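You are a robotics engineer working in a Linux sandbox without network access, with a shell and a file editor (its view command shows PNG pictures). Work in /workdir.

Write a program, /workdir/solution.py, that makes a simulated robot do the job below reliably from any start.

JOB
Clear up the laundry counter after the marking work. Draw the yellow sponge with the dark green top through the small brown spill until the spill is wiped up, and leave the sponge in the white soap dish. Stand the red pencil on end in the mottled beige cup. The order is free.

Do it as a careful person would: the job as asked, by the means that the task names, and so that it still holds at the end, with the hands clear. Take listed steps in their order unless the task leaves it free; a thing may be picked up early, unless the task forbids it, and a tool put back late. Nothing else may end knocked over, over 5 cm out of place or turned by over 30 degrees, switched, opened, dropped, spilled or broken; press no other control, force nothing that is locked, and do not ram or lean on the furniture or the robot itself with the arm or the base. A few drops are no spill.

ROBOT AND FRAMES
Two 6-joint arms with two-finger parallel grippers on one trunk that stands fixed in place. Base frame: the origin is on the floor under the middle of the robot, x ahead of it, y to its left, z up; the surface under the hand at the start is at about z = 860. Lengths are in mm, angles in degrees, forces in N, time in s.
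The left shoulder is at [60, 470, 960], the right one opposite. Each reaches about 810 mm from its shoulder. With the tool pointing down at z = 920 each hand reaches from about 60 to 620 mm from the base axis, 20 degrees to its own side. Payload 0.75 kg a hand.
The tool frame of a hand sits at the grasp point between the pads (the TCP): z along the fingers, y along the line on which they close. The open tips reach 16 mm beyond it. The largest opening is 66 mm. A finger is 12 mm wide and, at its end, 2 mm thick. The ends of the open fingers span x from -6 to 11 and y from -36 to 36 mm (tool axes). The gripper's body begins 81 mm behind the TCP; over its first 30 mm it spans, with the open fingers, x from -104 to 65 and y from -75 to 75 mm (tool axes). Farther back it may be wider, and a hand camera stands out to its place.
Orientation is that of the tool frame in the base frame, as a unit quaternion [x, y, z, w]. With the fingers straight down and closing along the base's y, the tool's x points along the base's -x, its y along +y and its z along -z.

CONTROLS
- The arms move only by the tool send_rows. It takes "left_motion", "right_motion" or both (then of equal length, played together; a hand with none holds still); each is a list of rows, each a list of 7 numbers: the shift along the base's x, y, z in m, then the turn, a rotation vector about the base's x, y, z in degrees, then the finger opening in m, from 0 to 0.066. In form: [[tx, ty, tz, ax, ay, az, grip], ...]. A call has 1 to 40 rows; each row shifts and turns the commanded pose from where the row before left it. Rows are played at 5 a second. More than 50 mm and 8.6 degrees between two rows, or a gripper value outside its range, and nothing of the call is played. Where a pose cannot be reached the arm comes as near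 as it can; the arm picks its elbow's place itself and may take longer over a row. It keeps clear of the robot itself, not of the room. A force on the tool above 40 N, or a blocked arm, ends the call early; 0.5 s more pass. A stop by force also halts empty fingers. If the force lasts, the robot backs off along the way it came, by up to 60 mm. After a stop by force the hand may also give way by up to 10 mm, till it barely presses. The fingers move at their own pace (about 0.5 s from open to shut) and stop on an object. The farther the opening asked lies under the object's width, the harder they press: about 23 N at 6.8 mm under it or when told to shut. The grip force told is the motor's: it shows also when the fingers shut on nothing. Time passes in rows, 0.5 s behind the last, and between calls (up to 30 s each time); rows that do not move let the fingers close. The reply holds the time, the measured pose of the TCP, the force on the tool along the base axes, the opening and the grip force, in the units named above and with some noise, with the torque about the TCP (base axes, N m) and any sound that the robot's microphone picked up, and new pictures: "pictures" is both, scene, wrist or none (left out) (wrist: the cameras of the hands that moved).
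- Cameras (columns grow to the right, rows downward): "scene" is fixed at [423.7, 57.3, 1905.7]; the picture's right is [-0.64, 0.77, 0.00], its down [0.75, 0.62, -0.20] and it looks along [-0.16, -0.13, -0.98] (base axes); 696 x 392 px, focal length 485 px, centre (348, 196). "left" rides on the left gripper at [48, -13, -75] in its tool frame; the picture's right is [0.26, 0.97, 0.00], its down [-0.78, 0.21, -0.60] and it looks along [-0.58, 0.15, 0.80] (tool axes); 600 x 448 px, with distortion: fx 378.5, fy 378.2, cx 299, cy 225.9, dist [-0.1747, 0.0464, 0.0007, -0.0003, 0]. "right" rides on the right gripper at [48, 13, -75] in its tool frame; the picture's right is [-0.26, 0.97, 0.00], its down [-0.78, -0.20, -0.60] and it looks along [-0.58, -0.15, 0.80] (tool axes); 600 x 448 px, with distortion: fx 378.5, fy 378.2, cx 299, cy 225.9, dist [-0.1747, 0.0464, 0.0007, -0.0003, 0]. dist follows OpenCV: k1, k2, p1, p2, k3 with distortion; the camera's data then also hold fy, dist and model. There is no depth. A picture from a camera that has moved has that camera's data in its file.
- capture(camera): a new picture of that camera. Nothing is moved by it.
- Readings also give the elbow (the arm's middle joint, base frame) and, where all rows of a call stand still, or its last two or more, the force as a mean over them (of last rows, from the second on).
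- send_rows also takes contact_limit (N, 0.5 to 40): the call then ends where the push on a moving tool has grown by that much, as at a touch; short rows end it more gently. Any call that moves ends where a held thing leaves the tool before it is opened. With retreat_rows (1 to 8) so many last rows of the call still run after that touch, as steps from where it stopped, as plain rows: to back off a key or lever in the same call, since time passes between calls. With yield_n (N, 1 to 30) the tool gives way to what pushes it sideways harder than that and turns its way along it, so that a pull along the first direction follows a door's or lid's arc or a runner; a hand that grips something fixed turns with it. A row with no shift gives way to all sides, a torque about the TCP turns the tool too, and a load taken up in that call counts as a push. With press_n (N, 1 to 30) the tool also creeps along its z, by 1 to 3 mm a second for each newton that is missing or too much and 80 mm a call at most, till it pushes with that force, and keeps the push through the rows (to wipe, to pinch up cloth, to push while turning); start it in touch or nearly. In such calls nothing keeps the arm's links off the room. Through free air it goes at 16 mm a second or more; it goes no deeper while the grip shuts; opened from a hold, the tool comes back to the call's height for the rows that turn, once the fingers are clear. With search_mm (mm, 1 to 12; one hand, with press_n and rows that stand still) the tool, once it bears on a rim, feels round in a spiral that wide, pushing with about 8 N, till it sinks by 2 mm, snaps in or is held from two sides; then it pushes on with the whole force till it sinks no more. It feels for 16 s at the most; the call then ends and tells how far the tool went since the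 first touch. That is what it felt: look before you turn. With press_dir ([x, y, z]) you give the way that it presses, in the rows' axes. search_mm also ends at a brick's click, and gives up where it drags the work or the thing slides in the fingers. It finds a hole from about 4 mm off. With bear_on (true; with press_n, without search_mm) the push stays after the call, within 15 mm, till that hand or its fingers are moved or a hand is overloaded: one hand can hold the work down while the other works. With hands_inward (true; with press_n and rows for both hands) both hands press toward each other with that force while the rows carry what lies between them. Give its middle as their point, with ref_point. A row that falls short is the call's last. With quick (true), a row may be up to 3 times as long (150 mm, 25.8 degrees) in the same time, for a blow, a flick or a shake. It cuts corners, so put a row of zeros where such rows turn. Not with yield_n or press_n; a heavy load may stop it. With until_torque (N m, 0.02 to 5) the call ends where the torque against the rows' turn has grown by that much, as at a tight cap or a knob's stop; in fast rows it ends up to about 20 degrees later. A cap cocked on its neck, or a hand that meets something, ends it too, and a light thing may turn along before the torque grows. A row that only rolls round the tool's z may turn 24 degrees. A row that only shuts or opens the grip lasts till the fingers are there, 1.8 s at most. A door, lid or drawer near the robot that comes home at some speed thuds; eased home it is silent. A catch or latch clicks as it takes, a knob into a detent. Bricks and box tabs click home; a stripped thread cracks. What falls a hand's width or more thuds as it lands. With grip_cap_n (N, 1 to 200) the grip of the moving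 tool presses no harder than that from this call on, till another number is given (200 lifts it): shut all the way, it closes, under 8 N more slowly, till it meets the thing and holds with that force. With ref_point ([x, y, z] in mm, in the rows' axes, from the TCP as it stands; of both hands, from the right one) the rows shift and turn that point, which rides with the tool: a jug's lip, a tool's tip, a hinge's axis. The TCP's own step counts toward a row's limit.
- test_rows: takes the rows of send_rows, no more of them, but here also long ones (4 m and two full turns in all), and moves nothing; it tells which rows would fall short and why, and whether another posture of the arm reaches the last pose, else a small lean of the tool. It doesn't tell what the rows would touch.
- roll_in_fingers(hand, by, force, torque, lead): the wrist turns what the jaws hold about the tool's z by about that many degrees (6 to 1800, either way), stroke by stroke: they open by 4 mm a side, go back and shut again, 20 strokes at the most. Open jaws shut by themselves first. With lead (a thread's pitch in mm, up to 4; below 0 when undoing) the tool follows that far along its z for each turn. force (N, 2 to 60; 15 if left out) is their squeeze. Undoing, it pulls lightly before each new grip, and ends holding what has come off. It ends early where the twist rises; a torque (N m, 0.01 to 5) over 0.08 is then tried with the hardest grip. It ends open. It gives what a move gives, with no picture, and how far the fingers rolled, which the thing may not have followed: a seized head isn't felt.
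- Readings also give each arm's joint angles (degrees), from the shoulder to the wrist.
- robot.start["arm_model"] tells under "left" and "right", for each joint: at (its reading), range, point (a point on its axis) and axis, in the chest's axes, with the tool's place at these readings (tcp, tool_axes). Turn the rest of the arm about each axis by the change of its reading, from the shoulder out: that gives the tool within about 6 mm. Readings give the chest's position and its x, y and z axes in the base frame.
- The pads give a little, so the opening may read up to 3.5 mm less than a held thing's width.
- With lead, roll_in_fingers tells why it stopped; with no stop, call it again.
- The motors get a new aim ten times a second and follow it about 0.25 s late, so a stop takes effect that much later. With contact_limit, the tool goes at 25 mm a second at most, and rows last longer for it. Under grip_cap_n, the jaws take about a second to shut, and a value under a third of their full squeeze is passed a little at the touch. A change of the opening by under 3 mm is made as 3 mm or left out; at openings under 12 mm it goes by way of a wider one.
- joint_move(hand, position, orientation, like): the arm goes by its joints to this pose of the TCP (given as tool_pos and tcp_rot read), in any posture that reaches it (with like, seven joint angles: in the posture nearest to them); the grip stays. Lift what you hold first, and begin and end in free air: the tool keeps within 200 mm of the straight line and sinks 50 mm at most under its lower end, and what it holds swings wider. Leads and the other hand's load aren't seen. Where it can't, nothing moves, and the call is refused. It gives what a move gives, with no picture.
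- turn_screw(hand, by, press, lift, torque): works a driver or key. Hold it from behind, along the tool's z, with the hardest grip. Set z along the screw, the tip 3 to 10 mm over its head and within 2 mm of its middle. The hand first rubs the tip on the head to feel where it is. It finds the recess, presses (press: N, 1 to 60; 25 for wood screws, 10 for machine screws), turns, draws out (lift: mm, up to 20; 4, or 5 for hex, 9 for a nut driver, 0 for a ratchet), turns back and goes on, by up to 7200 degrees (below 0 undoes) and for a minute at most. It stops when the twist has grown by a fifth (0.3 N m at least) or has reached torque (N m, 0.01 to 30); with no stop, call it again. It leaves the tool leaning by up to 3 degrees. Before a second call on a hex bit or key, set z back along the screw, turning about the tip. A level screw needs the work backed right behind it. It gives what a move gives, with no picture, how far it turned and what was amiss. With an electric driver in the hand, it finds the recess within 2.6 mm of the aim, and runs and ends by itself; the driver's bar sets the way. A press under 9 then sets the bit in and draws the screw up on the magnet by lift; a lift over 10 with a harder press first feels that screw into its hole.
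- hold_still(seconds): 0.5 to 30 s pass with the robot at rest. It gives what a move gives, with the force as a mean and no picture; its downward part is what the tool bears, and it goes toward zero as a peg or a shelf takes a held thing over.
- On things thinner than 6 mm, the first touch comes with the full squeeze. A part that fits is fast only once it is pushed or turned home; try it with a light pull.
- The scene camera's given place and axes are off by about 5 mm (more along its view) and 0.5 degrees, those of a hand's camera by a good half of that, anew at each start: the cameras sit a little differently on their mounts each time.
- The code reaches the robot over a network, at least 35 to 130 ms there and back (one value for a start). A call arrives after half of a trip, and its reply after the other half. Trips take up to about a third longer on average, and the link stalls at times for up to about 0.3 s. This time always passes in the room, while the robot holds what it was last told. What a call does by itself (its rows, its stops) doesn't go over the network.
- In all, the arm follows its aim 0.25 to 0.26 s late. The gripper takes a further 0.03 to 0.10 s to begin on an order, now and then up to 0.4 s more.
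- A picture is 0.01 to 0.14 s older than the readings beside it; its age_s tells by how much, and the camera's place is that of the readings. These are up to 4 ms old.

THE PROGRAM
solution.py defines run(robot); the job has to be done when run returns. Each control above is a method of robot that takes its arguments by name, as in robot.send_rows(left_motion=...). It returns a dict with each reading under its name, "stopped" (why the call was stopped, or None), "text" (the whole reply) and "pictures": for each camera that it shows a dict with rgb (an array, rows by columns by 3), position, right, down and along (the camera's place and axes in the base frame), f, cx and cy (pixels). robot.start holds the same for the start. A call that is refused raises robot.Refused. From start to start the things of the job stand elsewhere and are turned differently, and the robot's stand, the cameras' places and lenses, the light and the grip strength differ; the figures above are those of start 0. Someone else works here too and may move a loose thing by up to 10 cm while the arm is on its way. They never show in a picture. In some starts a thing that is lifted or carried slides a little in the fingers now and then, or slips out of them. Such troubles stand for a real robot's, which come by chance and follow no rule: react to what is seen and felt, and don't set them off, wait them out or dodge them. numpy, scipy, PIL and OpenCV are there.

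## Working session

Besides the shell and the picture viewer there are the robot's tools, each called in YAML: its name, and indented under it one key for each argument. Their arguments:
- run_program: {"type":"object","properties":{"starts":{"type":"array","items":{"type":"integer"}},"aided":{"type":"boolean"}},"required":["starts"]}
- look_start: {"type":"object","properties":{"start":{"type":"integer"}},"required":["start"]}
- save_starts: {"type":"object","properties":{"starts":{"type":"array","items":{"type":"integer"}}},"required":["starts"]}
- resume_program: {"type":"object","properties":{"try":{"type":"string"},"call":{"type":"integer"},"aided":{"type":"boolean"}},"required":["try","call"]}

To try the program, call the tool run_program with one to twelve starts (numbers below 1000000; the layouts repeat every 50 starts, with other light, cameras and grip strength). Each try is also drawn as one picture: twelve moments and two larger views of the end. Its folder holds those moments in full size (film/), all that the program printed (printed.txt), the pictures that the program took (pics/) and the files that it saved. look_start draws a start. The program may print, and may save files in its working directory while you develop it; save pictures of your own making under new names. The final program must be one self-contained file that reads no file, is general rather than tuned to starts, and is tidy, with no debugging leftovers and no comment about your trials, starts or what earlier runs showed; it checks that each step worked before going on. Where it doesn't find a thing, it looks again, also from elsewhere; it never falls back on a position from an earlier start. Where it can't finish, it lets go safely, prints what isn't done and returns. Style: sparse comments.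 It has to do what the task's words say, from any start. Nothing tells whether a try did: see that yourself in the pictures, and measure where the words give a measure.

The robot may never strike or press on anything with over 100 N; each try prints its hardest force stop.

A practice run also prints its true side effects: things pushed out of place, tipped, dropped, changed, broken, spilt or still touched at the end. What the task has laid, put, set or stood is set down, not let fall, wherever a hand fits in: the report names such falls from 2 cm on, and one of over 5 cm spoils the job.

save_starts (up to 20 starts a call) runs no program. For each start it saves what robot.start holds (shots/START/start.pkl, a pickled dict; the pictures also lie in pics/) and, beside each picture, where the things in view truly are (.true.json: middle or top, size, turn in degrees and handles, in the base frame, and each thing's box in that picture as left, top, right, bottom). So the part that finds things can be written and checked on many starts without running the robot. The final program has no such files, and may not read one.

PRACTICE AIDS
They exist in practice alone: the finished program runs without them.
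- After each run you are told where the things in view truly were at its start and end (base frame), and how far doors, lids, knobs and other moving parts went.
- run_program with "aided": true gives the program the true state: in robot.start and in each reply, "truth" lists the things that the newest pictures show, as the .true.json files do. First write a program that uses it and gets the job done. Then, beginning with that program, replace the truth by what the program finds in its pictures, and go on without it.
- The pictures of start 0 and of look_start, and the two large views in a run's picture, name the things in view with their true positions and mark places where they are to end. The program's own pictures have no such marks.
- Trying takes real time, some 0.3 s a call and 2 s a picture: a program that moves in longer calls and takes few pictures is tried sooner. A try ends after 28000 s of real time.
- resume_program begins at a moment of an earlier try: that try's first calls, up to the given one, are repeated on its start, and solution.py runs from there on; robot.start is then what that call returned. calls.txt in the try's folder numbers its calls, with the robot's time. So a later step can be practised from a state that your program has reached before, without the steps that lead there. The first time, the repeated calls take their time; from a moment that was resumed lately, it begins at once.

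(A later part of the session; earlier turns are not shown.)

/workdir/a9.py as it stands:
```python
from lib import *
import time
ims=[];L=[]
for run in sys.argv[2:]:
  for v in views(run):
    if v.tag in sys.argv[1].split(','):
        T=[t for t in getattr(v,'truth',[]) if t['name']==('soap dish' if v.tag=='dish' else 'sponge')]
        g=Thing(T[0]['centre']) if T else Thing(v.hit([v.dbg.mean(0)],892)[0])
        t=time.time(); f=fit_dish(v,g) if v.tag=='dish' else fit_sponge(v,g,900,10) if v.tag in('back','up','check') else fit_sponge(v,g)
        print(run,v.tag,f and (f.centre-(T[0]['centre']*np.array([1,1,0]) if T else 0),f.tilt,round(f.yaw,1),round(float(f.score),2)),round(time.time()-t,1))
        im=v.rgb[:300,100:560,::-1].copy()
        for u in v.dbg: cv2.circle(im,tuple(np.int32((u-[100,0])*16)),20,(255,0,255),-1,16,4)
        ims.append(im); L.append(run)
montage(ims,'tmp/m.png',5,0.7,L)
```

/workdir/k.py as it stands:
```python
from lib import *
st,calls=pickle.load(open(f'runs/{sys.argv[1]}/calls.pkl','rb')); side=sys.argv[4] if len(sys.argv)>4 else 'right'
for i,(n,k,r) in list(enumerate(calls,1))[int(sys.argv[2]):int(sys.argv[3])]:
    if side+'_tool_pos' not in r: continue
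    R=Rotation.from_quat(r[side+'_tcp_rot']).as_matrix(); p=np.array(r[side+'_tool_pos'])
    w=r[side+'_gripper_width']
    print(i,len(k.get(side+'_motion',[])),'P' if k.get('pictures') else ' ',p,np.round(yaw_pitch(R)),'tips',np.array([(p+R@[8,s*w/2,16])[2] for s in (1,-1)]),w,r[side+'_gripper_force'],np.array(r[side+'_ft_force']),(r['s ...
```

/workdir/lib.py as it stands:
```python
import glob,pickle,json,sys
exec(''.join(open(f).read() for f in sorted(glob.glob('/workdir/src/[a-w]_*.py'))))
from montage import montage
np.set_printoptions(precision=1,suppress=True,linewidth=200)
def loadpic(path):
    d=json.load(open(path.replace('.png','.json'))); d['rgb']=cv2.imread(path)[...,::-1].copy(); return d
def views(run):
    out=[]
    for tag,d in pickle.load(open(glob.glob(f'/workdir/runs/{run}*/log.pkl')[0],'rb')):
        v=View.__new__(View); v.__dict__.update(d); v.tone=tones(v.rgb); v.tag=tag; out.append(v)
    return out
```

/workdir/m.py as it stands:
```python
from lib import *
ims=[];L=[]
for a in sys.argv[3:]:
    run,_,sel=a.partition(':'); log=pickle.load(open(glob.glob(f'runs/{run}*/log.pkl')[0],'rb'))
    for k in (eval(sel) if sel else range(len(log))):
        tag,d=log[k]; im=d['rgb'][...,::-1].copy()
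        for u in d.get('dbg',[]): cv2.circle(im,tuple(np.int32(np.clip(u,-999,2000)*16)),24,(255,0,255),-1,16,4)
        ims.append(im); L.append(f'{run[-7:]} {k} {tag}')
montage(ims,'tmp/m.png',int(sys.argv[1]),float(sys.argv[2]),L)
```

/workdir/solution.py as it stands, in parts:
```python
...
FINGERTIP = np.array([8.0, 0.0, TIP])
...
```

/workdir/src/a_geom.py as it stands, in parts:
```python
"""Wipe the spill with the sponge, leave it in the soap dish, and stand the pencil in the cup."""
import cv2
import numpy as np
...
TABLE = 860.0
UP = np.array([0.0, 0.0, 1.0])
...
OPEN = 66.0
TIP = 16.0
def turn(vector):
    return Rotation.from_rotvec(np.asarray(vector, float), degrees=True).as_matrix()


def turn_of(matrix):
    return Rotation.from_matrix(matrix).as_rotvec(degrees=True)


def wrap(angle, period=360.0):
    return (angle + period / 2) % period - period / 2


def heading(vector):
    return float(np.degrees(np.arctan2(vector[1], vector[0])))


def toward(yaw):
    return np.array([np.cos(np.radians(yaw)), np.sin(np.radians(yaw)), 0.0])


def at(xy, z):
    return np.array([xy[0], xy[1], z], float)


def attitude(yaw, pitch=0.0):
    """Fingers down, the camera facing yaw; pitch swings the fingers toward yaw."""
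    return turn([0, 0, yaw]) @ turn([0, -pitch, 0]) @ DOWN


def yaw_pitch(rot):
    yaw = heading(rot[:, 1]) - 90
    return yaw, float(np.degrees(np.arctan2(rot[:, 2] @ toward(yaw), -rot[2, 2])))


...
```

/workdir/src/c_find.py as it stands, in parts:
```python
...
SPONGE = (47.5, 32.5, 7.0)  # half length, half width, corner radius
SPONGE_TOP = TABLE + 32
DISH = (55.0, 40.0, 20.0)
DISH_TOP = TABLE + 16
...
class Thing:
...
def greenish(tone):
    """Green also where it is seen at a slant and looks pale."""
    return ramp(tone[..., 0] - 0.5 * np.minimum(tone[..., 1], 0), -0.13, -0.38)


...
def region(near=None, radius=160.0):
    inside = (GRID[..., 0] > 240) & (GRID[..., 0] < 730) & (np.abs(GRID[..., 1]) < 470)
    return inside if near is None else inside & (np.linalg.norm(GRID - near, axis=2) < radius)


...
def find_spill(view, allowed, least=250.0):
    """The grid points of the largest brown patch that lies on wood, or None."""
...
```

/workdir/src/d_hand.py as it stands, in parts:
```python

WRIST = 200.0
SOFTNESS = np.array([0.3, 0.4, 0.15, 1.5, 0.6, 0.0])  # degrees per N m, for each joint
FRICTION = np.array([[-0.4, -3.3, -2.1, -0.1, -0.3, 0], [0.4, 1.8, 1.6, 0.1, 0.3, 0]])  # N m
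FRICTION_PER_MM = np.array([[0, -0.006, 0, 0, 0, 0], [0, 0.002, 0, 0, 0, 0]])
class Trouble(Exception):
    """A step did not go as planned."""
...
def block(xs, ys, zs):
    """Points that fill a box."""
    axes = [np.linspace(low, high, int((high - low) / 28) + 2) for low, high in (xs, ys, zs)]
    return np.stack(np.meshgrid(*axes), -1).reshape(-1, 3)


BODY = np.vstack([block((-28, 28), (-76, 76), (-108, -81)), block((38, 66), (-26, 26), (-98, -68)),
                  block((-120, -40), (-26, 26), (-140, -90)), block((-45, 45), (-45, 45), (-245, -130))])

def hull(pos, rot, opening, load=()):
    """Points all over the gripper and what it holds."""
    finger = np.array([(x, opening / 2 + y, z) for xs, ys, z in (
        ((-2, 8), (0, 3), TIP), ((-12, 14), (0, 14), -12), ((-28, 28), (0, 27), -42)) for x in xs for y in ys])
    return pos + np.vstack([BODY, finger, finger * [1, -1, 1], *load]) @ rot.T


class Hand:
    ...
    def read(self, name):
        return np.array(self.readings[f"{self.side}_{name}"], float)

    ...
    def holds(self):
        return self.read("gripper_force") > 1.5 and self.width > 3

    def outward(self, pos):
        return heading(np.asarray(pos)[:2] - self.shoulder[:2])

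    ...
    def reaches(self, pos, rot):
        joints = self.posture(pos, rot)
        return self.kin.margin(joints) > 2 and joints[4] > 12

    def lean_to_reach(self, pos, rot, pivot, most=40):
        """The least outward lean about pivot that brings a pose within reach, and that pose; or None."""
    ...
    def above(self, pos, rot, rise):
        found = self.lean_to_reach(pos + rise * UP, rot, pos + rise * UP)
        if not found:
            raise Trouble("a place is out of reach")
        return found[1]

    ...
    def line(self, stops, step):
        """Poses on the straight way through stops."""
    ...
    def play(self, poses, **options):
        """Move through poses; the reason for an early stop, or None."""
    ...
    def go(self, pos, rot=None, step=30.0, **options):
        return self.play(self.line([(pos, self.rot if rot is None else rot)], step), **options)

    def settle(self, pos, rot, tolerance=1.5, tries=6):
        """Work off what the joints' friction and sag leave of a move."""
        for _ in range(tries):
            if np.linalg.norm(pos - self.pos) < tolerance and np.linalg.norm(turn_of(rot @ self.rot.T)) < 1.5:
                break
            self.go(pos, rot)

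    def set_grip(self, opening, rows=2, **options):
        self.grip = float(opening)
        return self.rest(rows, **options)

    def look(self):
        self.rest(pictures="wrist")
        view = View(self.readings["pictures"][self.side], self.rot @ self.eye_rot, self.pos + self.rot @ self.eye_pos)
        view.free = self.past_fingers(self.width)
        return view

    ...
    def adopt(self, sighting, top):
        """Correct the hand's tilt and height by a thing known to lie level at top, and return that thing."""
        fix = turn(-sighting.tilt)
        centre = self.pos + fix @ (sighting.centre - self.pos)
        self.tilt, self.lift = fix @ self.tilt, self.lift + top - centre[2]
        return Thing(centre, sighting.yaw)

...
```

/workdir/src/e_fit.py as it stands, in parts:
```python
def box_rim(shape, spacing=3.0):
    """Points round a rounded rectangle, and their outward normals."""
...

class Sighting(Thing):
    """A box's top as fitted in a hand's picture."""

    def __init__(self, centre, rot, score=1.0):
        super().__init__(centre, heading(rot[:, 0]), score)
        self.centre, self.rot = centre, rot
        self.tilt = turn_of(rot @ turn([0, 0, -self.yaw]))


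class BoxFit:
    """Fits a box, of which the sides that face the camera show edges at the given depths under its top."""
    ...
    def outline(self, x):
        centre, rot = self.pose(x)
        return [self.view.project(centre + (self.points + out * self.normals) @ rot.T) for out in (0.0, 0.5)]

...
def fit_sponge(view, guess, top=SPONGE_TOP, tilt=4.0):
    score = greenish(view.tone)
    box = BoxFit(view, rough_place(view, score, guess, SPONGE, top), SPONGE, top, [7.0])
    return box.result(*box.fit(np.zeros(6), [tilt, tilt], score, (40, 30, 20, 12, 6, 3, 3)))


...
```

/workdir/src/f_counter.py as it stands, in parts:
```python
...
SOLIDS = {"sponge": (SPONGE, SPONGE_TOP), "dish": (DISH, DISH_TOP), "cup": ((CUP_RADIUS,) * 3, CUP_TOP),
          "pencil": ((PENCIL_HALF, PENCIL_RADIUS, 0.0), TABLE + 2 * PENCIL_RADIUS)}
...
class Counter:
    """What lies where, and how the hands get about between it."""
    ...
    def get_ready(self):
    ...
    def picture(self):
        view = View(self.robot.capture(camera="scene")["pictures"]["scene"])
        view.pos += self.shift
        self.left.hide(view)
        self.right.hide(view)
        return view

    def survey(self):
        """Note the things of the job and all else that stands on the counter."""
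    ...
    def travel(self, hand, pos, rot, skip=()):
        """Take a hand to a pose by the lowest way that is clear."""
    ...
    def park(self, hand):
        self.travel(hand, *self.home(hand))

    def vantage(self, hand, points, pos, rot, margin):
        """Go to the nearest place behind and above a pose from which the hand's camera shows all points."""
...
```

View /workdir/tmp/m.png

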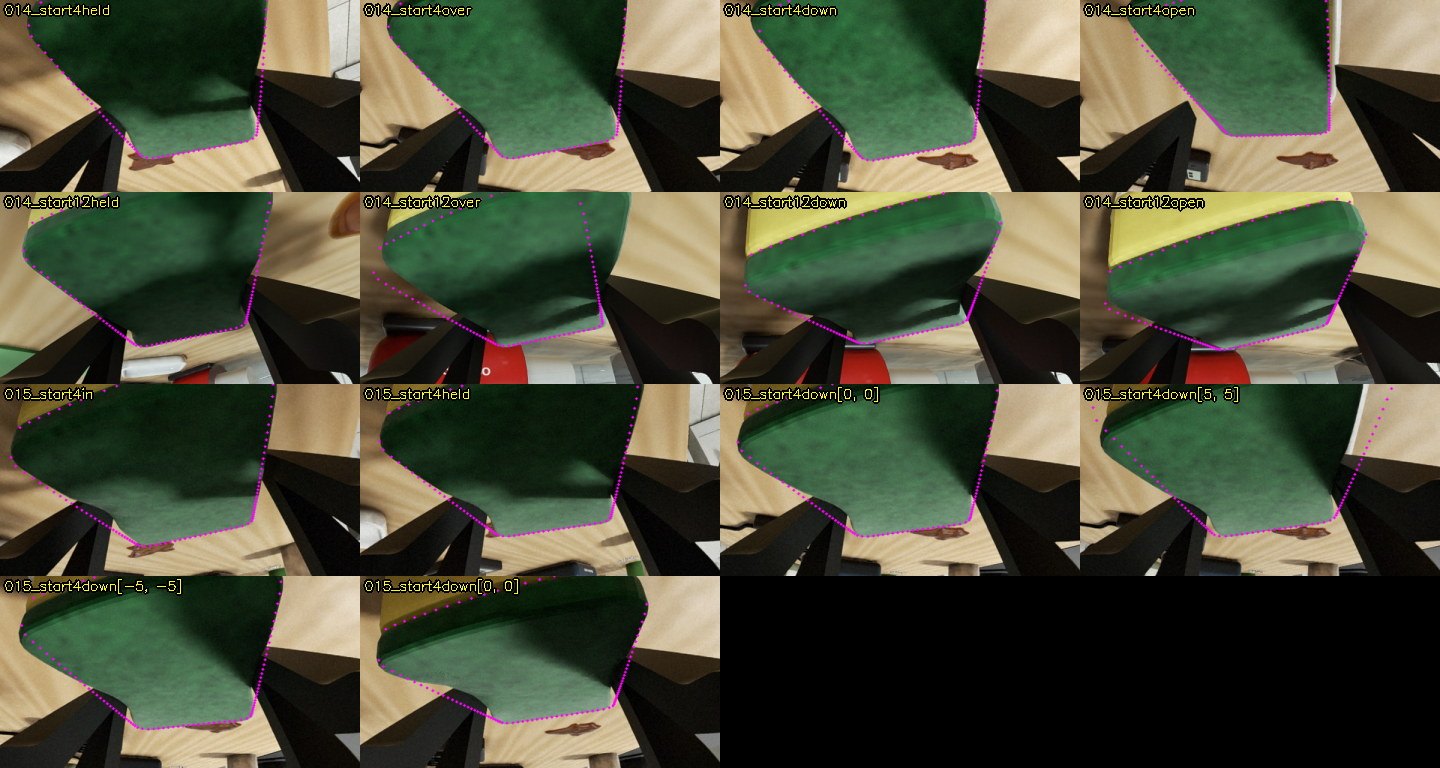

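```bash
cd /workdir
cat >> src/e_fit.py <<'E'


def fit_held(view, centre, rot):
    """The sponge's top near where it should be between the fingers, which dent the middle of its sides."""
    inside = copy.copy(view)
    inside.rot, inside.pos = rot.T @ view.rot, (view.pos - centre) @ rot
    score = greenish(view.tone)
    labels, count = ndimage.label(ndimage.binary_opening(score * view.free > 0.5, iterations=3))
    if not count:
        return None
    patch = np.argwhere(labels == 1 + np.argmax(np.bincount(labels.ravel())[1:]))[:, ::-1]
    filled = cv2.fillConvexPoly(np.zeros_like(score), cv2.convexHull(np.int32(patch)), 1.0)
    box = BoxFit(inside, Thing((0, 0)), SPONGE, 0.0, [7.0])
    ends = np.abs(box.points[:, 0]) > 27
    x = box.fit(np.zeros(6), [6, 2], filled, (70, 50, 30, 15), ends)[0]
    x, share, support = box.fit(x, [3, 2], score, (10, 6, 4), ends)
    view.dbg = box.outline(x)[0]
    if share < 0.6 or support < 10:
        return None
    shift, spin = box.pose(x)
    return Sighting(centre + rot @ shift, rot @ spin, share)
E
sed -i 's/^import cv2$/import copy\n\nimport cv2/' src/a_geom.py
cat > src/g_sponge.py <<'E'


DISH_FLOOR, DISH_INSIDE = TABLE + 4, np.array([51.0, 36.0])
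SPONGE_HEIGHT = SPONGE_TOP - TABLE
SPONGE_BODY = block((-48, 48), (-33, 33), (-SPONGE_HEIGHT, 0))
SPONGE_CORNERS = np.array([[48.0, 33, 0], [-48, 33, 0], [-48, -33, 0], [48, -33, 0]])
PUSH = 12.0
DEEP, SHALLOW = (23.0, 46.0), (13.0, 52.0)  # fingertips under the sponge's top, and their opening


def grip_on(pitch, depth):
    """The middle of the sponge's top and its axes, in the tool's frame."""
    rot = attitude(0, pitch)
    return FINGERTIP + rot.T @ [0, 0, depth], rot.T


class Sponge:
    """Takes, carries and sets down the sponge with the right hand."""

    def __init__(self, counter):
        self.counter, self.hand = counter, counter.right
        self.held = self.taken_from = None

    def sight(self, name, pose):
        """Find the sponge or the dish from near the pose in which the hand will work on it."""
        shape, top = SOLIDS[name]
        fit = fit_sponge if name == "sponge" else fit_dish
        for margin in (60, 22):
            guess = self.counter.things[name]
            view = self.counter.vantage(self.hand, outline_of(guess, shape, (top, top - 12)), *pose(guess), margin)
            sighting = fit(view, guess)
            if not sighting or abs(sighting.centre[2] - top) > 28 or np.linalg.norm(sighting.tilt) > 14:
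                raise Trouble(f"the {name} is not where it was")
            self.counter.things[name] = self.hand.adopt(sighting, top)
        return self.counter.things[name]

    def entry(self, sponge, yaw, pitch, side, depth):
        """The fingers open no wider than the sponge: one goes down first and pushes it, then the other follows."""
        yaw += wrap(sponge.yaw - yaw, 180)
        stages = [(9, -14, 18), (9, 9, 18), (4, 9, 18), (0, 9, 18), (-4, 9, 18)]
        stages += [(-4 - (PUSH - 4) * k, 9 + 3 * k, 18 * (1 - k)) for k in np.linspace(0, 1, 9)[1:]]
        stages += [(-PUSH, deeper, 0) for deeper in np.arange(depth, 12, -4)[::-1]]
        poses = []
        for out, deep, roll in stages:
            rot = turn(-side * roll * toward(yaw)) @ attitude(yaw, pitch)
            place = at(sponge.xy, SPONGE_TOP - deep) + side * (OPEN / 2 + out) * toward(yaw + 90)
            poses.append((place - rot @ (FINGERTIP + [0, side * OPEN / 2, 0]), rot))
        return poses

    def entry_cost(self, sponge, yaw, pitch, side, depth):
        poses = self.entry(sponge, yaw, pitch, side, depth)
        poses = [poses[k] for k in (0, 1, 4, -1)]
        if not all(self.hand.reaches(*pose) for pose in poses):
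            return np.inf
        pushed = sponge.xy - side * PUSH * toward(yaw + 90)[:2]
        body = at(pushed, SPONGE_TOP) + SPONGE_BODY @ turn([0, 0, yaw]).T
        gap = min(self.counter.gap(np.vstack([hull(*pose, OPEN), body]), ("sponge",)) for pose in poses)
        return (2 * max(0, 20 - gap) + 0.1 * abs(wrap(yaw - self.hand.outward(sponge.xy)))
                + 0.5 * max(0, self.counter.front + 50 - pushed[0]))

    def choose_grasp(self, depth, later):
        """The cheapest way to take the sponge, counting what later(held) costs with it."""
        sponge, options = self.counter.things["sponge"], []
        for pitch in (40, 32, 24, 12):
            cost = min(later(grip_on(pitch, depth)), 300) + 0.1 * abs(pitch - 30)
            options += [(cost + self.entry_cost(sponge, yaw, pitch, side, depth), yaw, pitch, side)
                        for yaw in (sponge.yaw, sponge.yaw + 180) for side in (1, -1)]
        cost, *grasp = min(options)
        if not np.isfinite(cost):
            raise Trouble("the sponge is out of reach")
        return grasp

    def take(self, grasp, depth, squeeze):
        hand, (yaw, pitch, side) = self.hand, grasp
        sponge = self.sight("sponge", lambda guess: self.entry(guess, *grasp, depth)[-1])
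        poses = self.entry(sponge, *grasp, depth)
        self.counter.travel(hand, *poses[0], ("sponge",))
        hand.settle(*poses[0], tolerance=2)
        hand.go(*poses[1], step=10)
        hand.settle(*poses[1], tolerance=2)
        hand.play(poses[2:])
        hand.settle(*poses[-1], tries=2)
        hand.set_grip(squeeze, 3)
        top = at(sponge.xy, SPONGE_TOP) - side * PUSH * toward(yaw + 90)
        self.hold((top - hand.pos) @ hand.rot * [1, 0, 1], attitude(0, yaw_pitch(hand.rot)[1]).T)
        self.taken_from = Thing(top, yaw_pitch(hand.rot)[0]), hand.tilt, hand.lift
        self.counter.things["sponge"] = None
        hand.go(*hand.above(hand.pos, hand.rot, 28))
        self.measure()
        return sponge

    def hold(self, centre, rot):
        self.held = centre, rot
        self.hand.load = [centre + SPONGE_BODY @ rot.T]

    def in_fingers(self):
        hand = self.hand
        seen = fit_held(hand.look(), hand.pos + hand.rot @ self.held[0], hand.rot @ self.held[1])
        return seen and ((seen.centre - hand.pos) @ hand.rot, hand.rot.T @ seen.rot)

    def measure(self):
        """Check that the sponge is still held, and note how it sits."""
        held = self.in_fingers()
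        if not self.hand.holds:
            raise Trouble("the sponge left the fingers")
        if held:
            self.hold(*held)

    def sole_at(self, held, xy, z, yaw, most):
        """The lean, and the pose that puts the held sponge's lowest edge at height z; or None."""
        rot = turn([0, 0, yaw]) @ held[1].T
        found = self.hand.lean_to_reach(at(xy, z + SPONGE_HEIGHT) - rot @ held[0], rot, at(xy, z), most)
        if not found:
            return None
        lean, (pos, rot) = found
        lowest = (pos + (held[0] + SPONGE_BODY @ held[1].T) @ rot.T)[:, 2].min()
        return lean, (pos + (z - lowest) * UP, rot)

    def let_go(self):
        """Open and draw back; the sponge fills the whole opening, so see that it stays behind."""
        hand = self.hand
        pos, rot = hand.pos, hand.rot
        ahead = toward(yaw_pitch(rot)[0])
        self.counter.things["sponge"] = Thing(pos + rot @ self.held[0], heading(ahead))
        for back in (12, 45, 30):
            hand.load = []
            hand.set_grip(OPEN, 3)
            hand.go(*hand.above(pos - back * ahead, rot, 32), step=5)
            stuck = self.in_fingers()
            if not stuck or np.linalg.norm(stuck[0] - self.held[0]) > 18:
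                break
            hand.go(pos, rot, step=8)
            hand.set_grip(SHALLOW[1], 3)
        else:
            raise Trouble("the sponge clings to the fingers")
        self.held = None

    def put_back(self):
        hand = self.hand
        place, hand.tilt, hand.lift = self.taken_from
        found = self.sole_at(self.held, place.xy, TABLE, place.yaw, 16)
        if not found:
            raise Trouble("the sponge cannot be set down")
        self.counter.travel(hand, *hand.above(*found[1], 28))
        hand.go(*found[1], step=8)
        hand.settle(*found[1], tolerance=2.5, tries=2)
        self.let_go()


class Wiping:
    def __init__(self, sponge):
        self.sponge, self.counter, self.hand = sponge, sponge.counter, sponge.hand

    def strokes(self, spill, held, aside=0.0):
        """The cost, and the poses at both ends of a stroke across the spill with the sponge flat on the counter."""
        best, hand = (np.inf, None), self.hand
        body = [held[0] + SPONGE_BODY @ held[1].T]
        for swing in (0, 15, -15, 30, -30, 45, -45):
            yaw = hand.outward(spill.mean(0)) + swing
            local = Thing(spill.mean(0), yaw).local(spill)
            low, high = local.min(0), local.max(0)
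            middle = at(spill.mean(0), TABLE) + toward(yaw) * ((low[0] + high[0]) / 2 + aside)
            cost, ends = 0.1 * abs(swing), []
            for side, edge in ((-1, low[1]), (1, high[1])):
                choices = []
                for beyond in (36, 25, 12, 0, -12):
                    found = self.sponge.sole_at(held, middle + toward(yaw + 90) * (edge + side * beyond), TABLE, yaw, 16)
                    if found:
                        gap = self.counter.gap(hull(*found[1], DEEP[1], body), ("sponge",))
                        choices.append((0.3 * (36 - beyond) + 2 * max(0, 14 - gap) + 2 * found[0], found[1]))
                price, pose = min(choices, key=lambda c: c[0], default=(np.inf, None))
                cost, ends = cost + price, ends + [pose]
            best = min(best, (cost, ends), key=lambda b: b[0])
        return best

    def run(self, spill, press):
        sponge, hand = self.sponge, self.hand
        listed = self.counter.things["sponge"]
        seen = sponge.take(sponge.choose_grasp(DEEP[0], lambda held: self.strokes(spill, held)[0]), *DEEP)
        if np.linalg.norm(seen.xy - listed.xy) < 25:
            spill = spill + seen.xy - listed.xy
        for aside in (-7, 7):
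            ends = self.strokes(spill, sponge.held, aside)[1]
            if not ends:
                raise Trouble("the spill is out of reach")
            start, end = ends
            self.counter.travel(hand, *hand.above(*start, 25))
            hand.settle(*hand.above(*start, 10), tolerance=2.5, tries=3)
            low = [(pos - press * UP, rot) for pos, rot in (start, end, start)]
            hand.play(hand.line(low + [hand.above(*start, 28)], 12))
            sponge.measure()
        sponge.put_back()


class Stowing:
    def __init__(self, sponge):
        self.sponge, self.counter, self.hand = sponge, sponge.counter, sponge.hand

    def pose(self, dish, held):
        """The cost and the pose for setting the held sponge into the dish."""
        best = (np.inf, None)
        for yaw in (dish.yaw, dish.yaw + 180):
            found = self.sponge.sole_at(held, dish.xy, DISH_FLOOR + 2, yaw, 32)
            if found:
                lean, (pos, rot) = found
                pos = pos - 0.1 * lean * toward(self.hand.outward(dish.xy))
                gap = self.counter.gap(hull(pos, rot, OPEN), ("sponge", "dish"))
                cost = lean + 2 * max(0, 20 - gap) + 0.03 * abs(wrap(yaw - self.hand.outward(dish.xy)))
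                best = min(best, (cost, (pos, rot)), key=lambda b: b[0])
        return best

    def reachable(self, dish, held):
        pose = self.pose(dish, held)[1]
        if not pose:
            raise Trouble("the dish is out of reach")
        return pose

    def run(self):
        sponge, hand = self.sponge, self.hand
        grasp = sponge.choose_grasp(SHALLOW[0], lambda held: self.pose(self.counter.things["dish"], held)[0])
        dish = sponge.sight("dish", lambda guess: self.reachable(guess, grip_on(grasp[1], SHALLOW[0])))
        at_dish = hand.tilt, hand.lift
        sponge.take(grasp, *SHALLOW)
        hand.tilt, hand.lift = at_dish
        self.counter.travel(hand, *hand.above(*self.reachable(dish, sponge.held), 30))
        sponge.measure()
        pose = self.reachable(dish, sponge.held)
        hand.settle(*hand.above(*pose, 15), tolerance=1.2)
        hand.go(*pose, step=5)
        hand.settle(*pose, tries=2)
        sponge.let_go()
        self.seat(dish, pose)

    def seat(self, dish, pose):
        """See that the sponge lies flat on the dish's floor, and push it off the rim where it does not."""
        points = outline_of(dish, DISH, (DISH_TOP + SPONGE_HEIGHT, DISH_TOP))
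        for _ in range(5):
            seen = fit_sponge(self.counter.vantage(self.hand, points, *pose, 25), dish, SPONGE_TOP + 8, 10.0)
            if not seen or np.linalg.norm(seen.xy - dish.xy) > 35:
                break
            self.counter.things["sponge"] = seen
            tops = seen.centre + SPONGE_CORNERS @ seen.rot.T
            if tops[:, 2].max() < DISH_FLOOR + SPONGE_HEIGHT + 6.5:
                return
            self.nudge(dish, tops - SPONGE_HEIGHT * seen.rot[:, 2])
        raise Trouble("the sponge does not lie in the dish")

    def nudge(self, dish, corners):
        sides = []
        for k in range(4):
            out = toward(dish.yaw + 90 * k)
            pair = corners[np.argsort(corners @ out)[2:]]
            over = (pair - at(dish.xy, 0)) @ out - DISH_INSIDE[k % 2]
            sides.append(((pair[:, 2] + 0.6 * np.clip(over, -4, 12)).mean(), k, out, pair, over))
        _, _, out, pair, over = max(sides)
        spot = pair.mean(0) + np.clip((over[0] - over[1]) / 12, -0.3, 0.3) * (pair[0] - pair[1])
        self.counter.poke(self.hand, at(spot, DISH_TOP + 9), -out, max(over.max(), 0) + 8, ("sponge", "dish"))
E
python3 - <<'E'
p='/workdir/src/d_hand.py'; s=open(p).read()
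s=s.replace("WRIST = 200.0\n","WRIST = 200.0\nFINGERTIP = np.array([8.0, 0.0, TIP])\n")
s=s.replace('''def hull(pos, rot, opening, load=()):
    """Points all over the gripper and what it holds."""
    finger = np.array([(x, opening / 2 + y, z) for xs, ys, z in (
        ((-2, 8), (0, 3), TIP), ((-12, 14), (0, 14), -12), ((-28, 28), (0, 27), -42)) for x in xs for y in ys])
    return pos + np.vstack([BODY, finger, finger * [1, -1, 1], *load]) @ rot.T
''','''def fingers(opening):
    sections = (((-2, 8), (0, 3), TIP), ((-7, 11), (0, 8), 2), ((-12, 14), (0, 14), -12), ((-28, 28), (0, 27), -42))
    return np.array([(x, side * (opening / 2 + y), z)
                     for xs, ys, z in sections for x in xs for y in ys for side in (1, -1)])


def hull(pos, rot, opening, load=()):
    """Points all over the gripper and what it holds."""
    return pos + np.vstack([BODY, fingers(opening), *load]) @ rot.T
''')
open(p,'w').write(s)
p='/workdir/src/e_fit.py'; s=open(p).read()
s=s.replace('''class Sighting(Thing):''','''def outline_of(thing, shape, heights):
    rim = thing.xy + box_rim(shape, 10)[0] @ turn([0, 0, thing.yaw])[:2, :2].T
    return np.vstack([np.c_[rim, np.full(len(rim), z)] for z in heights])


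class Sighting(Thing):''')
open(p,'w').write(s)
p='/workdir/src/f_counter.py'; s=open(p).read()
s+='''
    def poke(self, hand, spot, way, distance, skip):
        """Push with the nearly shut fingertips against an upright face at spot."""
        opening, best = 14.0, (np.inf, None)
        for swing in range(-90, 91, 30):
            for pitch in (30, 10):
                rot = attitude(hand.outward(spot) + swing, pitch)
                found = hand.lean_to_reach(spot + distance * way - TIP * rot[:, 2], rot, spot + distance * way, 32)
                if found:
                    rot = found[1][1]
                    points = fingers(opening) @ rot.T
                    points = points[points[:, 2] < points[:, 2].min() + 26]
                    tips = points[:8]
                    flare = (points @ way).max() - (tips @ way).max()
                    lead = tips.mean(0) + way * ((points @ way).max() - tips.mean(0) @ way)
                    pos = spot - at(lead, tips[:, 2].min())
                    gap = min(self.gap(hull(pos + k * way, rot, opening), skip) for k in (-8, distance))
                    cost = 2 * flare + np.ptp(tips[:, 2]) + 0.2 * found[0] + 2 * max(0, 15 - gap) + 0.03 * abs(swing)
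                    best = min(best, (cost, (pos, rot)), key=lambda b: b[0])
        if best[1] is None:
            raise Trouble("a place is out of reach")
        pos, rot = best[1]
        hand.grip = opening
        self.travel(hand, *hand.above(pos - 10 * way, rot, 35))
        hand.settle(*hand.above(pos - 10 * way, rot, 0), tolerance=2.5, tries=3)
        hand.go(*hand.above(pos + distance * way, rot, 0), step=4)
        hand.play(hand.line([hand.above(pos - 6 * way, rot, rise) for rise in (3, 40)], 12))
        hand.set_grip(OPEN)
'''
open(p,'w').write(s)
E
cat > exp/dbg.py <<'E'


import pickle, traceback
np.set_printoptions(precision=1,suppress=True,linewidth=200)
LOG=[]; OUT=[]
def note(*a): OUT.append(' '.join(map(str,a)))
def keep(tag,v,**extra):
    v.__dict__.update(extra); LOG.append((tag,v))
def truth(rd,name): return [t for t in rd.get('truth',[]) if t['name']==name]
class Spy:
    def __init__(s,r): s.r=r; s.start=r.start; s.Refused=r.Refused; s.calls=[]
    def __getattr__(s,n):
        f=getattr(s.r,n)
        def g(**k):
            o=f(**k); s.calls.append((n,k,{a:b for a,b in o.items() if a!='pictures'}))
            odd=[(a,o[a]) for a in o if 'reach' in a or 'clear' in a or 'short' in a]
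            if odd or o.get('stopped'): (note if 'left the tool' in str(o.get('stopped')) else print)('   !!',len(s.calls),str(odd)[:150],str(o.get('stopped'))[:110])
            return o
        return g
    def save(s):
        pickle.dump(({a:b for a,b in s.start.items() if a!='pictures'},s.calls),open('calls.pkl','wb'))
        pickle.dump([(t,{k:x for k,x in v.__dict__.items() if k!='tone'}) for t,v in LOG],open('log.pkl','wb'))
        open('notes.txt','w').write('\n'.join(OUT)+'\n')
def caller(): return '/'.join(f.name for f in traceback.extract_stack()[-5:-2])
_look=Hand.look
def _l(self):
    v=_look(self); keep(caller(),v,truth=self.readings.get('truth'),tool=(self.pos,self.rot),eye=(self.eye_pos,self.eye_rot),side=self.side)
    note(len(LOG)-1,'call',len(self.robot.calls),LOG[-1][0],self.side,self.pos,np.round(yaw_pitch(self.rot)),self.width,self.read('gripper_force')); return v
Hand.look=_l
_picture=Counter.picture
def _p(self):
    v=_picture(self); keep('scene',v); note(len(LOG)-1,'call',len(self.robot.calls),'scene'); return v
Counter.picture=_p
def _wrap(name):
    f=globals()[name]
    def g(*a,**k):
        r=f(*a,**k)
        if name=='fit_held' and r: note('     held shift',(r.centre-a[1])@a[2],turn_of(a[2].T@r.rot),round(r.score,2))
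        else: note('    ',name,r and {k:np.round(x,2) for k,x in r.__dict__.items() if k not in('rot','xy' if hasattr(r,'centre') else '')})
        return r
    globals()[name]=g
for _n in [n for n in list(globals()) if n.startswith('fit_') and n!='fit_outline']: _wrap(_n)
E
cat > exp/e10.py <<'E'


def run(robot):
    robot=Spy(robot)
    try:
        C=Counter(robot); C.get_ready(); v=C.survey(); S=Sponge(C); R=C.right
        nudge=Stowing.nudge
        def n2(*a): print('nudge'); nudge(*a)
        Stowing.nudge=n2
        Wiping(S).run(find_spill(v,region()),9); C.park(R); v=C.survey(); p=find_spill(v,region(),60); print('spill left',p is not None and len(p)*4)
        for k in range(2):
            try: Stowing(S).run(); break
            except Trouble as t: print(t); R.load=[]; R.set_grip(OPEN); C.park(R); C.survey()
        C.park(R); C.picture()
    finally: robot.save()
E
./build.sh exp/dbg.py exp/e10.py
```

```text
1176 solution.py
```

run_program:
  starts: [4,7,24,12]

```text
start 4: the program ran to its end; ended at 130 s after 70 calls; force stops 0; side effects: none; picture: runs/016_start4/film.png
truly, at the start (base frame, mm): sponge middle [373.0, -117.0, 876.0]; soap dish middle [583.0, -133.0, 868.0], turned -62.0 degrees; eye pencil middle [306.0, 59.0, 864.0], turned -161.0 degrees; brush cup middle [329.0, 229.0, 905.0], turned 91.0 degrees; ultrasonic cleaner start button middle [521.0, 320.0, 909.0], slid to -0.0 (shut 0.0, open 4.0); green wiping cloth middle [412.0, -422.0, 863.0], its own corners [[313.0, -318.0, 863.0], [307.0, -516.0, 863.0], [506.0, -522.0, 864.0], [512.0, -325.0, 865.0]], 100% lying open
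truly, at the end (base frame, mm): sponge middle [492.0, -126.0, 880.0]; soap dish middle [492.0, -128.0, 868.0], turned -64.0 degrees; eye pencil middle [306.0, 59.0, 864.0], turned -161.0 degrees; brush cup middle [329.0, 229.0, 905.0], turned 91.0 degrees; mixing cup middle [420.0, 600.0, 903.0], turned -90.0 degrees; green wiping cloth middle [412.0, -422.0, 863.0], its own corners [[313.0, -318.0, 863.0], [307.0, -516.0, 863.0], [506.0, -522.0, 864.0], [512.0, -325.0, 865.0]], 100% lying open; towel warmer door middle [577.0, -661.0, 1059.0], turned to 0.0 degrees (shut 0.0, open 110.0); ultrasonic cleaner lid middle [608.0, 360.0, 984.0], turned to -0.0 degrees (shut 0.0, open 105.0)
truly, parts that move: ultrasonic cleaner start button slides from 0 (shut) to 4 (open) mm: -0 at the start, -0 to -0 on the way, -0 at the end; ultrasonic cleaner lid turns from 0 (shut) to 105 (open) degrees: -0 at the start, -0 to -0 on the way, -0 at the end; towel warmer door turns from 0 (shut) to 110 (open) degrees: 0 at the start, 0 to 0 on the way, 0 at the end; hand vacuum power button slides from 0 (shut) to 2 (open) mm: -0 at the start, -0 to -0 on the way, -0 at the end; battery charger spring contact slides from 0 (shut) to 4 (open) mm: -0 at the start, -0 to -0 on the way, -0 at the end
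spill left False
the dish is not where it was

start 7: the program crashed; ended at 20 s after 11 calls; force stops 0; side effects: bath sponge was laid on the spill, not wiped over it; picture: runs/016_start7/film.png
truly, at the start (base frame, mm): sponge middle [403.0, -36.0, 876.0]; soap dish middle [633.0, -194.0, 868.0], turned 170.0 degrees; eye pencil middle [374.0, 239.0, 864.0], turned 6.0 degrees; brush cup middle [551.0, 186.0, 905.0], turned 156.0 degrees; ultrasonic cleaner start button middle [571.0, 370.0, 909.0], slid to -0.0 (shut 0.0, open 4.0); green wiping cloth middle [462.0, -372.0, 863.0], its own corners [[363.0, -268.0, 863.0], [357.0, -466.0, 863.0], [556.0, -472.0, 864.0], [562.0, -275.0, 865.0]], 100% lying open; ultrasonic cleaner lid middle [658.0, 410.0, 984.0], turned to -0.0 degrees (shut 0.0, open 105.0)
truly, at the end (base frame, mm): sponge middle [403.0, -36.0, 876.0]; soap dish middle [633.0, -194.0, 868.0], turned 170.0 degrees; eye pencil middle [374.0, 239.0, 864.0], turned 6.0 degrees; brush cup middle [551.0, 186.0, 905.0], turned 156.0 degrees; battery charger middle [700.0, 150.0, 875.0], turned -90.0 degrees; green wiping cloth middle [462.0, -372.0, 863.0], its own corners [[363.0, -268.0, 863.0], [357.0, -466.0, 863.0], [556.0, -472.0, 864.0], [562.0, -275.0, 865.0]], 100% lying open; mixing cup middle [470.0, 650.0, 903.0], turned -90.0 degrees; ultrasonic cleaner start button middle [571.0, 370.0, 909.0], slid to -0.0 (shut 0.0, open 4.0)
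truly, parts that move: ultrasonic cleaner start button slides from 0 (shut) to 4 (open) mm: -0 at the start, -0 to -0 on the way, -0 at the end; ultrasonic cleaner lid turns from 0 (shut) to 105 (open) degrees: -0 at the start, -0 to -0 on the way, -0 at the end; towel warmer door turns from 0 (shut) to 110 (open) degrees: 0 at the start, 0 to 0 on the way, 0 at the end
Traceback (most recent call last):
  File "solution.py", line 1171, in run
    Wiping(S).run(find_spill(v,region()),9); C.park(R); v=C.survey(); p=find_spill(v,region(),60); print('spill left',p is not None and len(p)*4)
    ~~~~~~~~~~~~~^^^^^^^^^^^^^^^^^^^^^^^^^^
  File "solution.py", line 1041, in run
    seen = sponge.take(sponge.choose_grasp(DEEP[0], lambda held: self.strokes(spill, held)[0]), *DEEP)
  File "solution.py", line 937, in take
    sponge = self.sight("sponge", lambda guess: self.entry(guess, *grasp, depth)[-1])
  File "solution.py", line 895, in sight
    raise Trouble(f"the {name} is not where it was")
<run_path>.Trouble: the sponge is not where it was

start 24: the program crashed; ended at 58 s after 34 calls; force stops 2, the hardest at 40 N; side effects: bath sponge is still touched; picture: runs/016_start24/film.png
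truly, at the start (base frame, mm): sponge middle [386.0, -20.0, 876.0]; soap dish middle [667.0, -138.0, 868.0], turned -26.0 degrees; eye pencil middle [404.0, 133.0, 864.0], turned 148.0 degrees; brush cup middle [410.0, 253.0, 905.0], turned -22.0 degrees; ultrasonic cleaner start button middle [571.0, 320.0, 909.0], slid to -0.0 (shut 0.0, open 4.0); ultrasonic cleaner lid middle [658.0, 360.0, 984.0], turned to -0.0 degrees (shut 0.0, open 105.0)
truly, at the end (base frame, mm): sponge middle [566.0, -5.0, 900.0]; soap dish middle [667.0, -138.0, 868.0], turned -26.0 degrees; eye pencil middle [404.0, 133.0, 864.0], turned 148.0 degrees; brush cup middle [410.0, 253.0, 905.0], turned -22.0 degrees; battery charger middle [700.0, 100.0, 875.0], turned -90.0 degrees; battery charger spring contact middle [739.0, 68.0, 886.0], slid to -0.0 (shut 0.0, open 4.0); battery charger spring contact middle [739.0, 89.0, 886.0], slid to -0.0 (shut 0.0, open 4.0); battery charger spring contact middle [739.0, 110.0, 886.0], slid to -0.0 (shut 0.0, open 4.0); battery charger spring contact middle [739.0, 131.0, 886.0], slid to -0.0 (shut 0.0, open 4.0); ultrasonic cleaner start button middle [571.0, 320.0, 909.0], slid to -0.0 (shut 0.0, open 4.0); hand vacuum middle [800.0, -209.0, 936.0], turned -90.0 degrees; battery charger cord middle [870.0, 135.0, 891.0]; mixing cup middle [470.0, 600.0, 903.0], turned -90.0 degrees; ultrasonic cleaner middle [642.0, 360.0, 920.0], turned -90.0 degrees; ultrasonic cleaner lid middle [658.0, 360.0, 984.0], turned to -0.0 degrees (shut 0.0, open 105.0); battery charger plug middle [938.0, 140.0, 1020.0], turned -90.0 degrees
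truly, parts that move: ultrasonic cleaner start button slides from 0 (shut) to 4 (open) mm: -0 at the start, -0 to -0 on the way, -0 at the end; ultrasonic cleaner lid turns from 0 (shut) to 105 (open) degrees: -0 at the start, -0 to -0 on the way, -0 at the end; towel warmer door turns from 0 (shut) to 110 (open) degrees: 0 at the start, 0 to 0 on the way, 0 at the end; battery charger spring contact slides from 0 (shut) to 4 (open) mm: -0 at the start, -0 to -0 on the way, -0 at the end; cleaning cupboard right door turns from 0 (shut) to 100 (open) degrees: 0 at the start, 0 to 0 on the way, 0 at the end
   !! 32 [] stopped in row 26 (right hand): the force on the tool passed its limit at 40 N (the readings are from after th
   !! 34 [] stopped in row 3 (right hand): the force on the tool passed its limit at 40 N (the readings are from after the
Traceback (most recent call last):
  File "solution.py", line 1171, in run
    Wiping(S).run(find_spill(v,region()),9); C.park(R); v=C.survey(); p=find_spill(v,region(),60); print('spill left',p is not None and len(p)*4)
    ~~~~~~~~~~~~~^^^^^^^^^^^^^^^^^^^^^^^^^^
  File "solution.py", line 1054, in run
    sponge.put_back()
    ~~~~~~~~~~~~~~~^^
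  File "solution.py", line 1006, in put_back
    self.counter.travel(hand, *hand.above(*found[1], 28))
    ~~~~~~~~~~~~~~~~~~~^^^^^^^^^^^^^^^^^^^^^^^^^^^^^^^^^^
  File "solution.py", line 815, in travel
    raise Trouble("the arm was stopped on its way")
<run_path>.Trouble: the arm was stopped on its way

start 12: the program crashed; ended at 74 s after 40 calls; force stops 0; side effects: bath sponge on the floor; bath sponge was dropped, not set down; picture: runs/016_start12/film.png
truly, at the start (base frame, mm): sponge middle [378.0, -141.0, 876.0]; soap dish middle [595.0, -360.0, 868.0], turned -141.0 degrees; eye pencil middle [353.0, 46.0, 864.0], turned 22.0 degrees; brush cup middle [367.0, 225.0, 905.0], turned -106.0 degrees; ultrasonic cleaner start button middle [521.0, 270.0, 909.0], slid to -0.0 (shut 0.0, open 4.0); ultrasonic cleaner lid middle [608.0, 310.0, 984.0], turned to -0.0 degrees (shut 0.0, open 105.0)
truly, at the end (base frame, mm): soap dish middle [595.0, -360.0, 868.0], turned -141.0 degrees; eye pencil middle [353.0, 46.0, 864.0], turned 22.0 degrees; brush cup middle [367.0, 225.0, 905.0], turned -106.0 degrees; mixing cup middle [420.0, 550.0, 903.0], turned -90.0 degrees; green wiping cloth middle [413.0, -472.0, 863.0], its own corners [[317.0, -369.0, 863.0], [308.0, -564.0, 863.0], [506.0, -572.0, 864.0], [511.0, -375.0, 865.0]], 100% lying open; towel warmer door middle [577.0, -711.0, 1059.0], turned to 0.0 degrees (shut 0.0, open 110.0); ultrasonic cleaner lid middle [608.0, 310.0, 984.0], turned to -0.0 degrees (shut 0.0, open 105.0)
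truly, parts that move: ultrasonic cleaner start button slides from 0 (shut) to 4 (open) mm: -0 at the start, -0 to -0 on the way, -0 at the end; ultrasonic cleaner lid turns from 0 (shut) to 105 (open) degrees: -0 at the start, -0 to -0 on the way, -0 at the end; towel warmer door turns from 0 (shut) to 110 (open) degrees: 0 at the start, 0 to 0 on the way, 0 at the end; hand vacuum power button slides from 0 (shut) to 2 (open) mm: -0 at the start, -0 to -0 on the way, -0 at the end; battery charger spring contact slides from 0 (shut) to 4 (open) mm: -0 at the start, -0 to -0 on the way, -0 at the end
spill left False
Traceback (most recent call last):
  File "solution.py", line 1173, in run
    try: Stowing(S).run(); break
         ~~~~~~~~~~~~~~^^
  File "solution.py", line 1082, in run
    grasp = sponge.choose_grasp(SHALLOW[0], lambda held: self.pose(self.counter.things["dish"], held)[0])
  File "solution.py", line 929, in choose_grasp
    for yaw in (sponge.yaw, sponge.yaw + 180) for side in (1, -1)]
                ^^^^^^^^^^
AttributeError: 'NoneType' object has no attribute 'yaw'
```

```bash
cd /workdir && for s in 7 24 12; do echo == $s; tail -n +6 runs/016_start$s/notes.txt | cut -c1-170; done; python3 m.py 5 0.6 "016_start7:[5]" "016_start24:[7,8,9]" "016_start12:[7,8,9,10,11]"
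```

```text
== 7
5 call 11 take/sight/vantage right [373.5   0.9 906. ] [-36.  40.] 65.9 0.1
     fit_sponge None
== 24
5 call 11 take/sight/vantage right [375.9 -83.9 912. ] [72. 31.] 66.0 0.0
     fit_sponge {'yaw': np.float64(71.83), 'score': np.float64(0.98), 'centre': array([384.4, -12. , 882.5]), 'tilt': array([-1.5, -0.8,  0. ])}
6 call 13 take/sight/vantage right [374.4 -77.9 943. ] [72. 32.] 66.0 0.1
     fit_sponge {'yaw': np.float64(71.22), 'score': np.float64(0.96), 'centre': array([383.8, -13.4, 893.2]), 'tilt': array([-0.4,  0. ,  0. ])}
   !! 20 [] stopped in row 2 (right hand): the held thing left the tool; the commanded pose is now the measured one
7 call 22 take/measure/in_fingers right [396.9 -18.1 914.9] [72. 32.] 46.4 5.9
     fit_held None
   !! 26 [] stopped in row 5 (right hand): the held thing left the tool; the commanded pose is now the measured one
   !! 27 [] stopped in row 2 (right hand): the held thing left the tool; the commanded pose is now the measured one
8 call 29 run/measure/in_fingers right [568.6 -16.8 915.7] [47. 32.] 46.6 6.1
     fit_held None
9 call 33 run/measure/in_fingers right [579.9  -6.8 908. ] [46. 35.] 46.6 6.3
     fit_held None
== 12
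5 call 11 take/sight/vantage right [322.6 -99.1 931.4] [-30.  33.] 66.1 0.1
     fit_sponge {'yaw': np.float64(154.03), 'score': np.float64(1.0), 'centre': array([ 384.9, -131.7,  896.9]), 'tilt': array([ 1.2, -3.4,  0.1])}
6 call 13 take/sight/vantage right [340.7 -96.7 946. ] [-26.  32.] 66.1 0.0
     fit_sponge {'yaw': np.float64(153.84), 'score': np.float64(0.97), 'centre': array([ 380.4, -132.1,  893.9]), 'tilt': array([-0.8,  1.1,  0. ])}
   !! 21 [] stopped in row 2 (right hand): the held thing left the tool; the commanded pose is now the measured one
7 call 23 take/measure/in_fingers right [ 385.9 -118.3  914.9] [-26.  32.] 47.2 5.1
     fit_held None
8 call 27 run/measure/in_fingers right [507.4 -75.2 911.5] [32. 32.] 47.2 5.4
     fit_held None
9 call 32 run/measure/in_fingers right [529.5 -58.2 911.7] [47. 32.] 47.2 5.1
     fit_held None
10 call 38 put_back/let_go/in_fingers right [ 376.1 -115.   919. ] [-26.  33.] 66.1 0.0
     held shift [  6.5  -0.1 -26.1] [-6.6  5.8 -1.2] 0.96
11 call 40 scene
```

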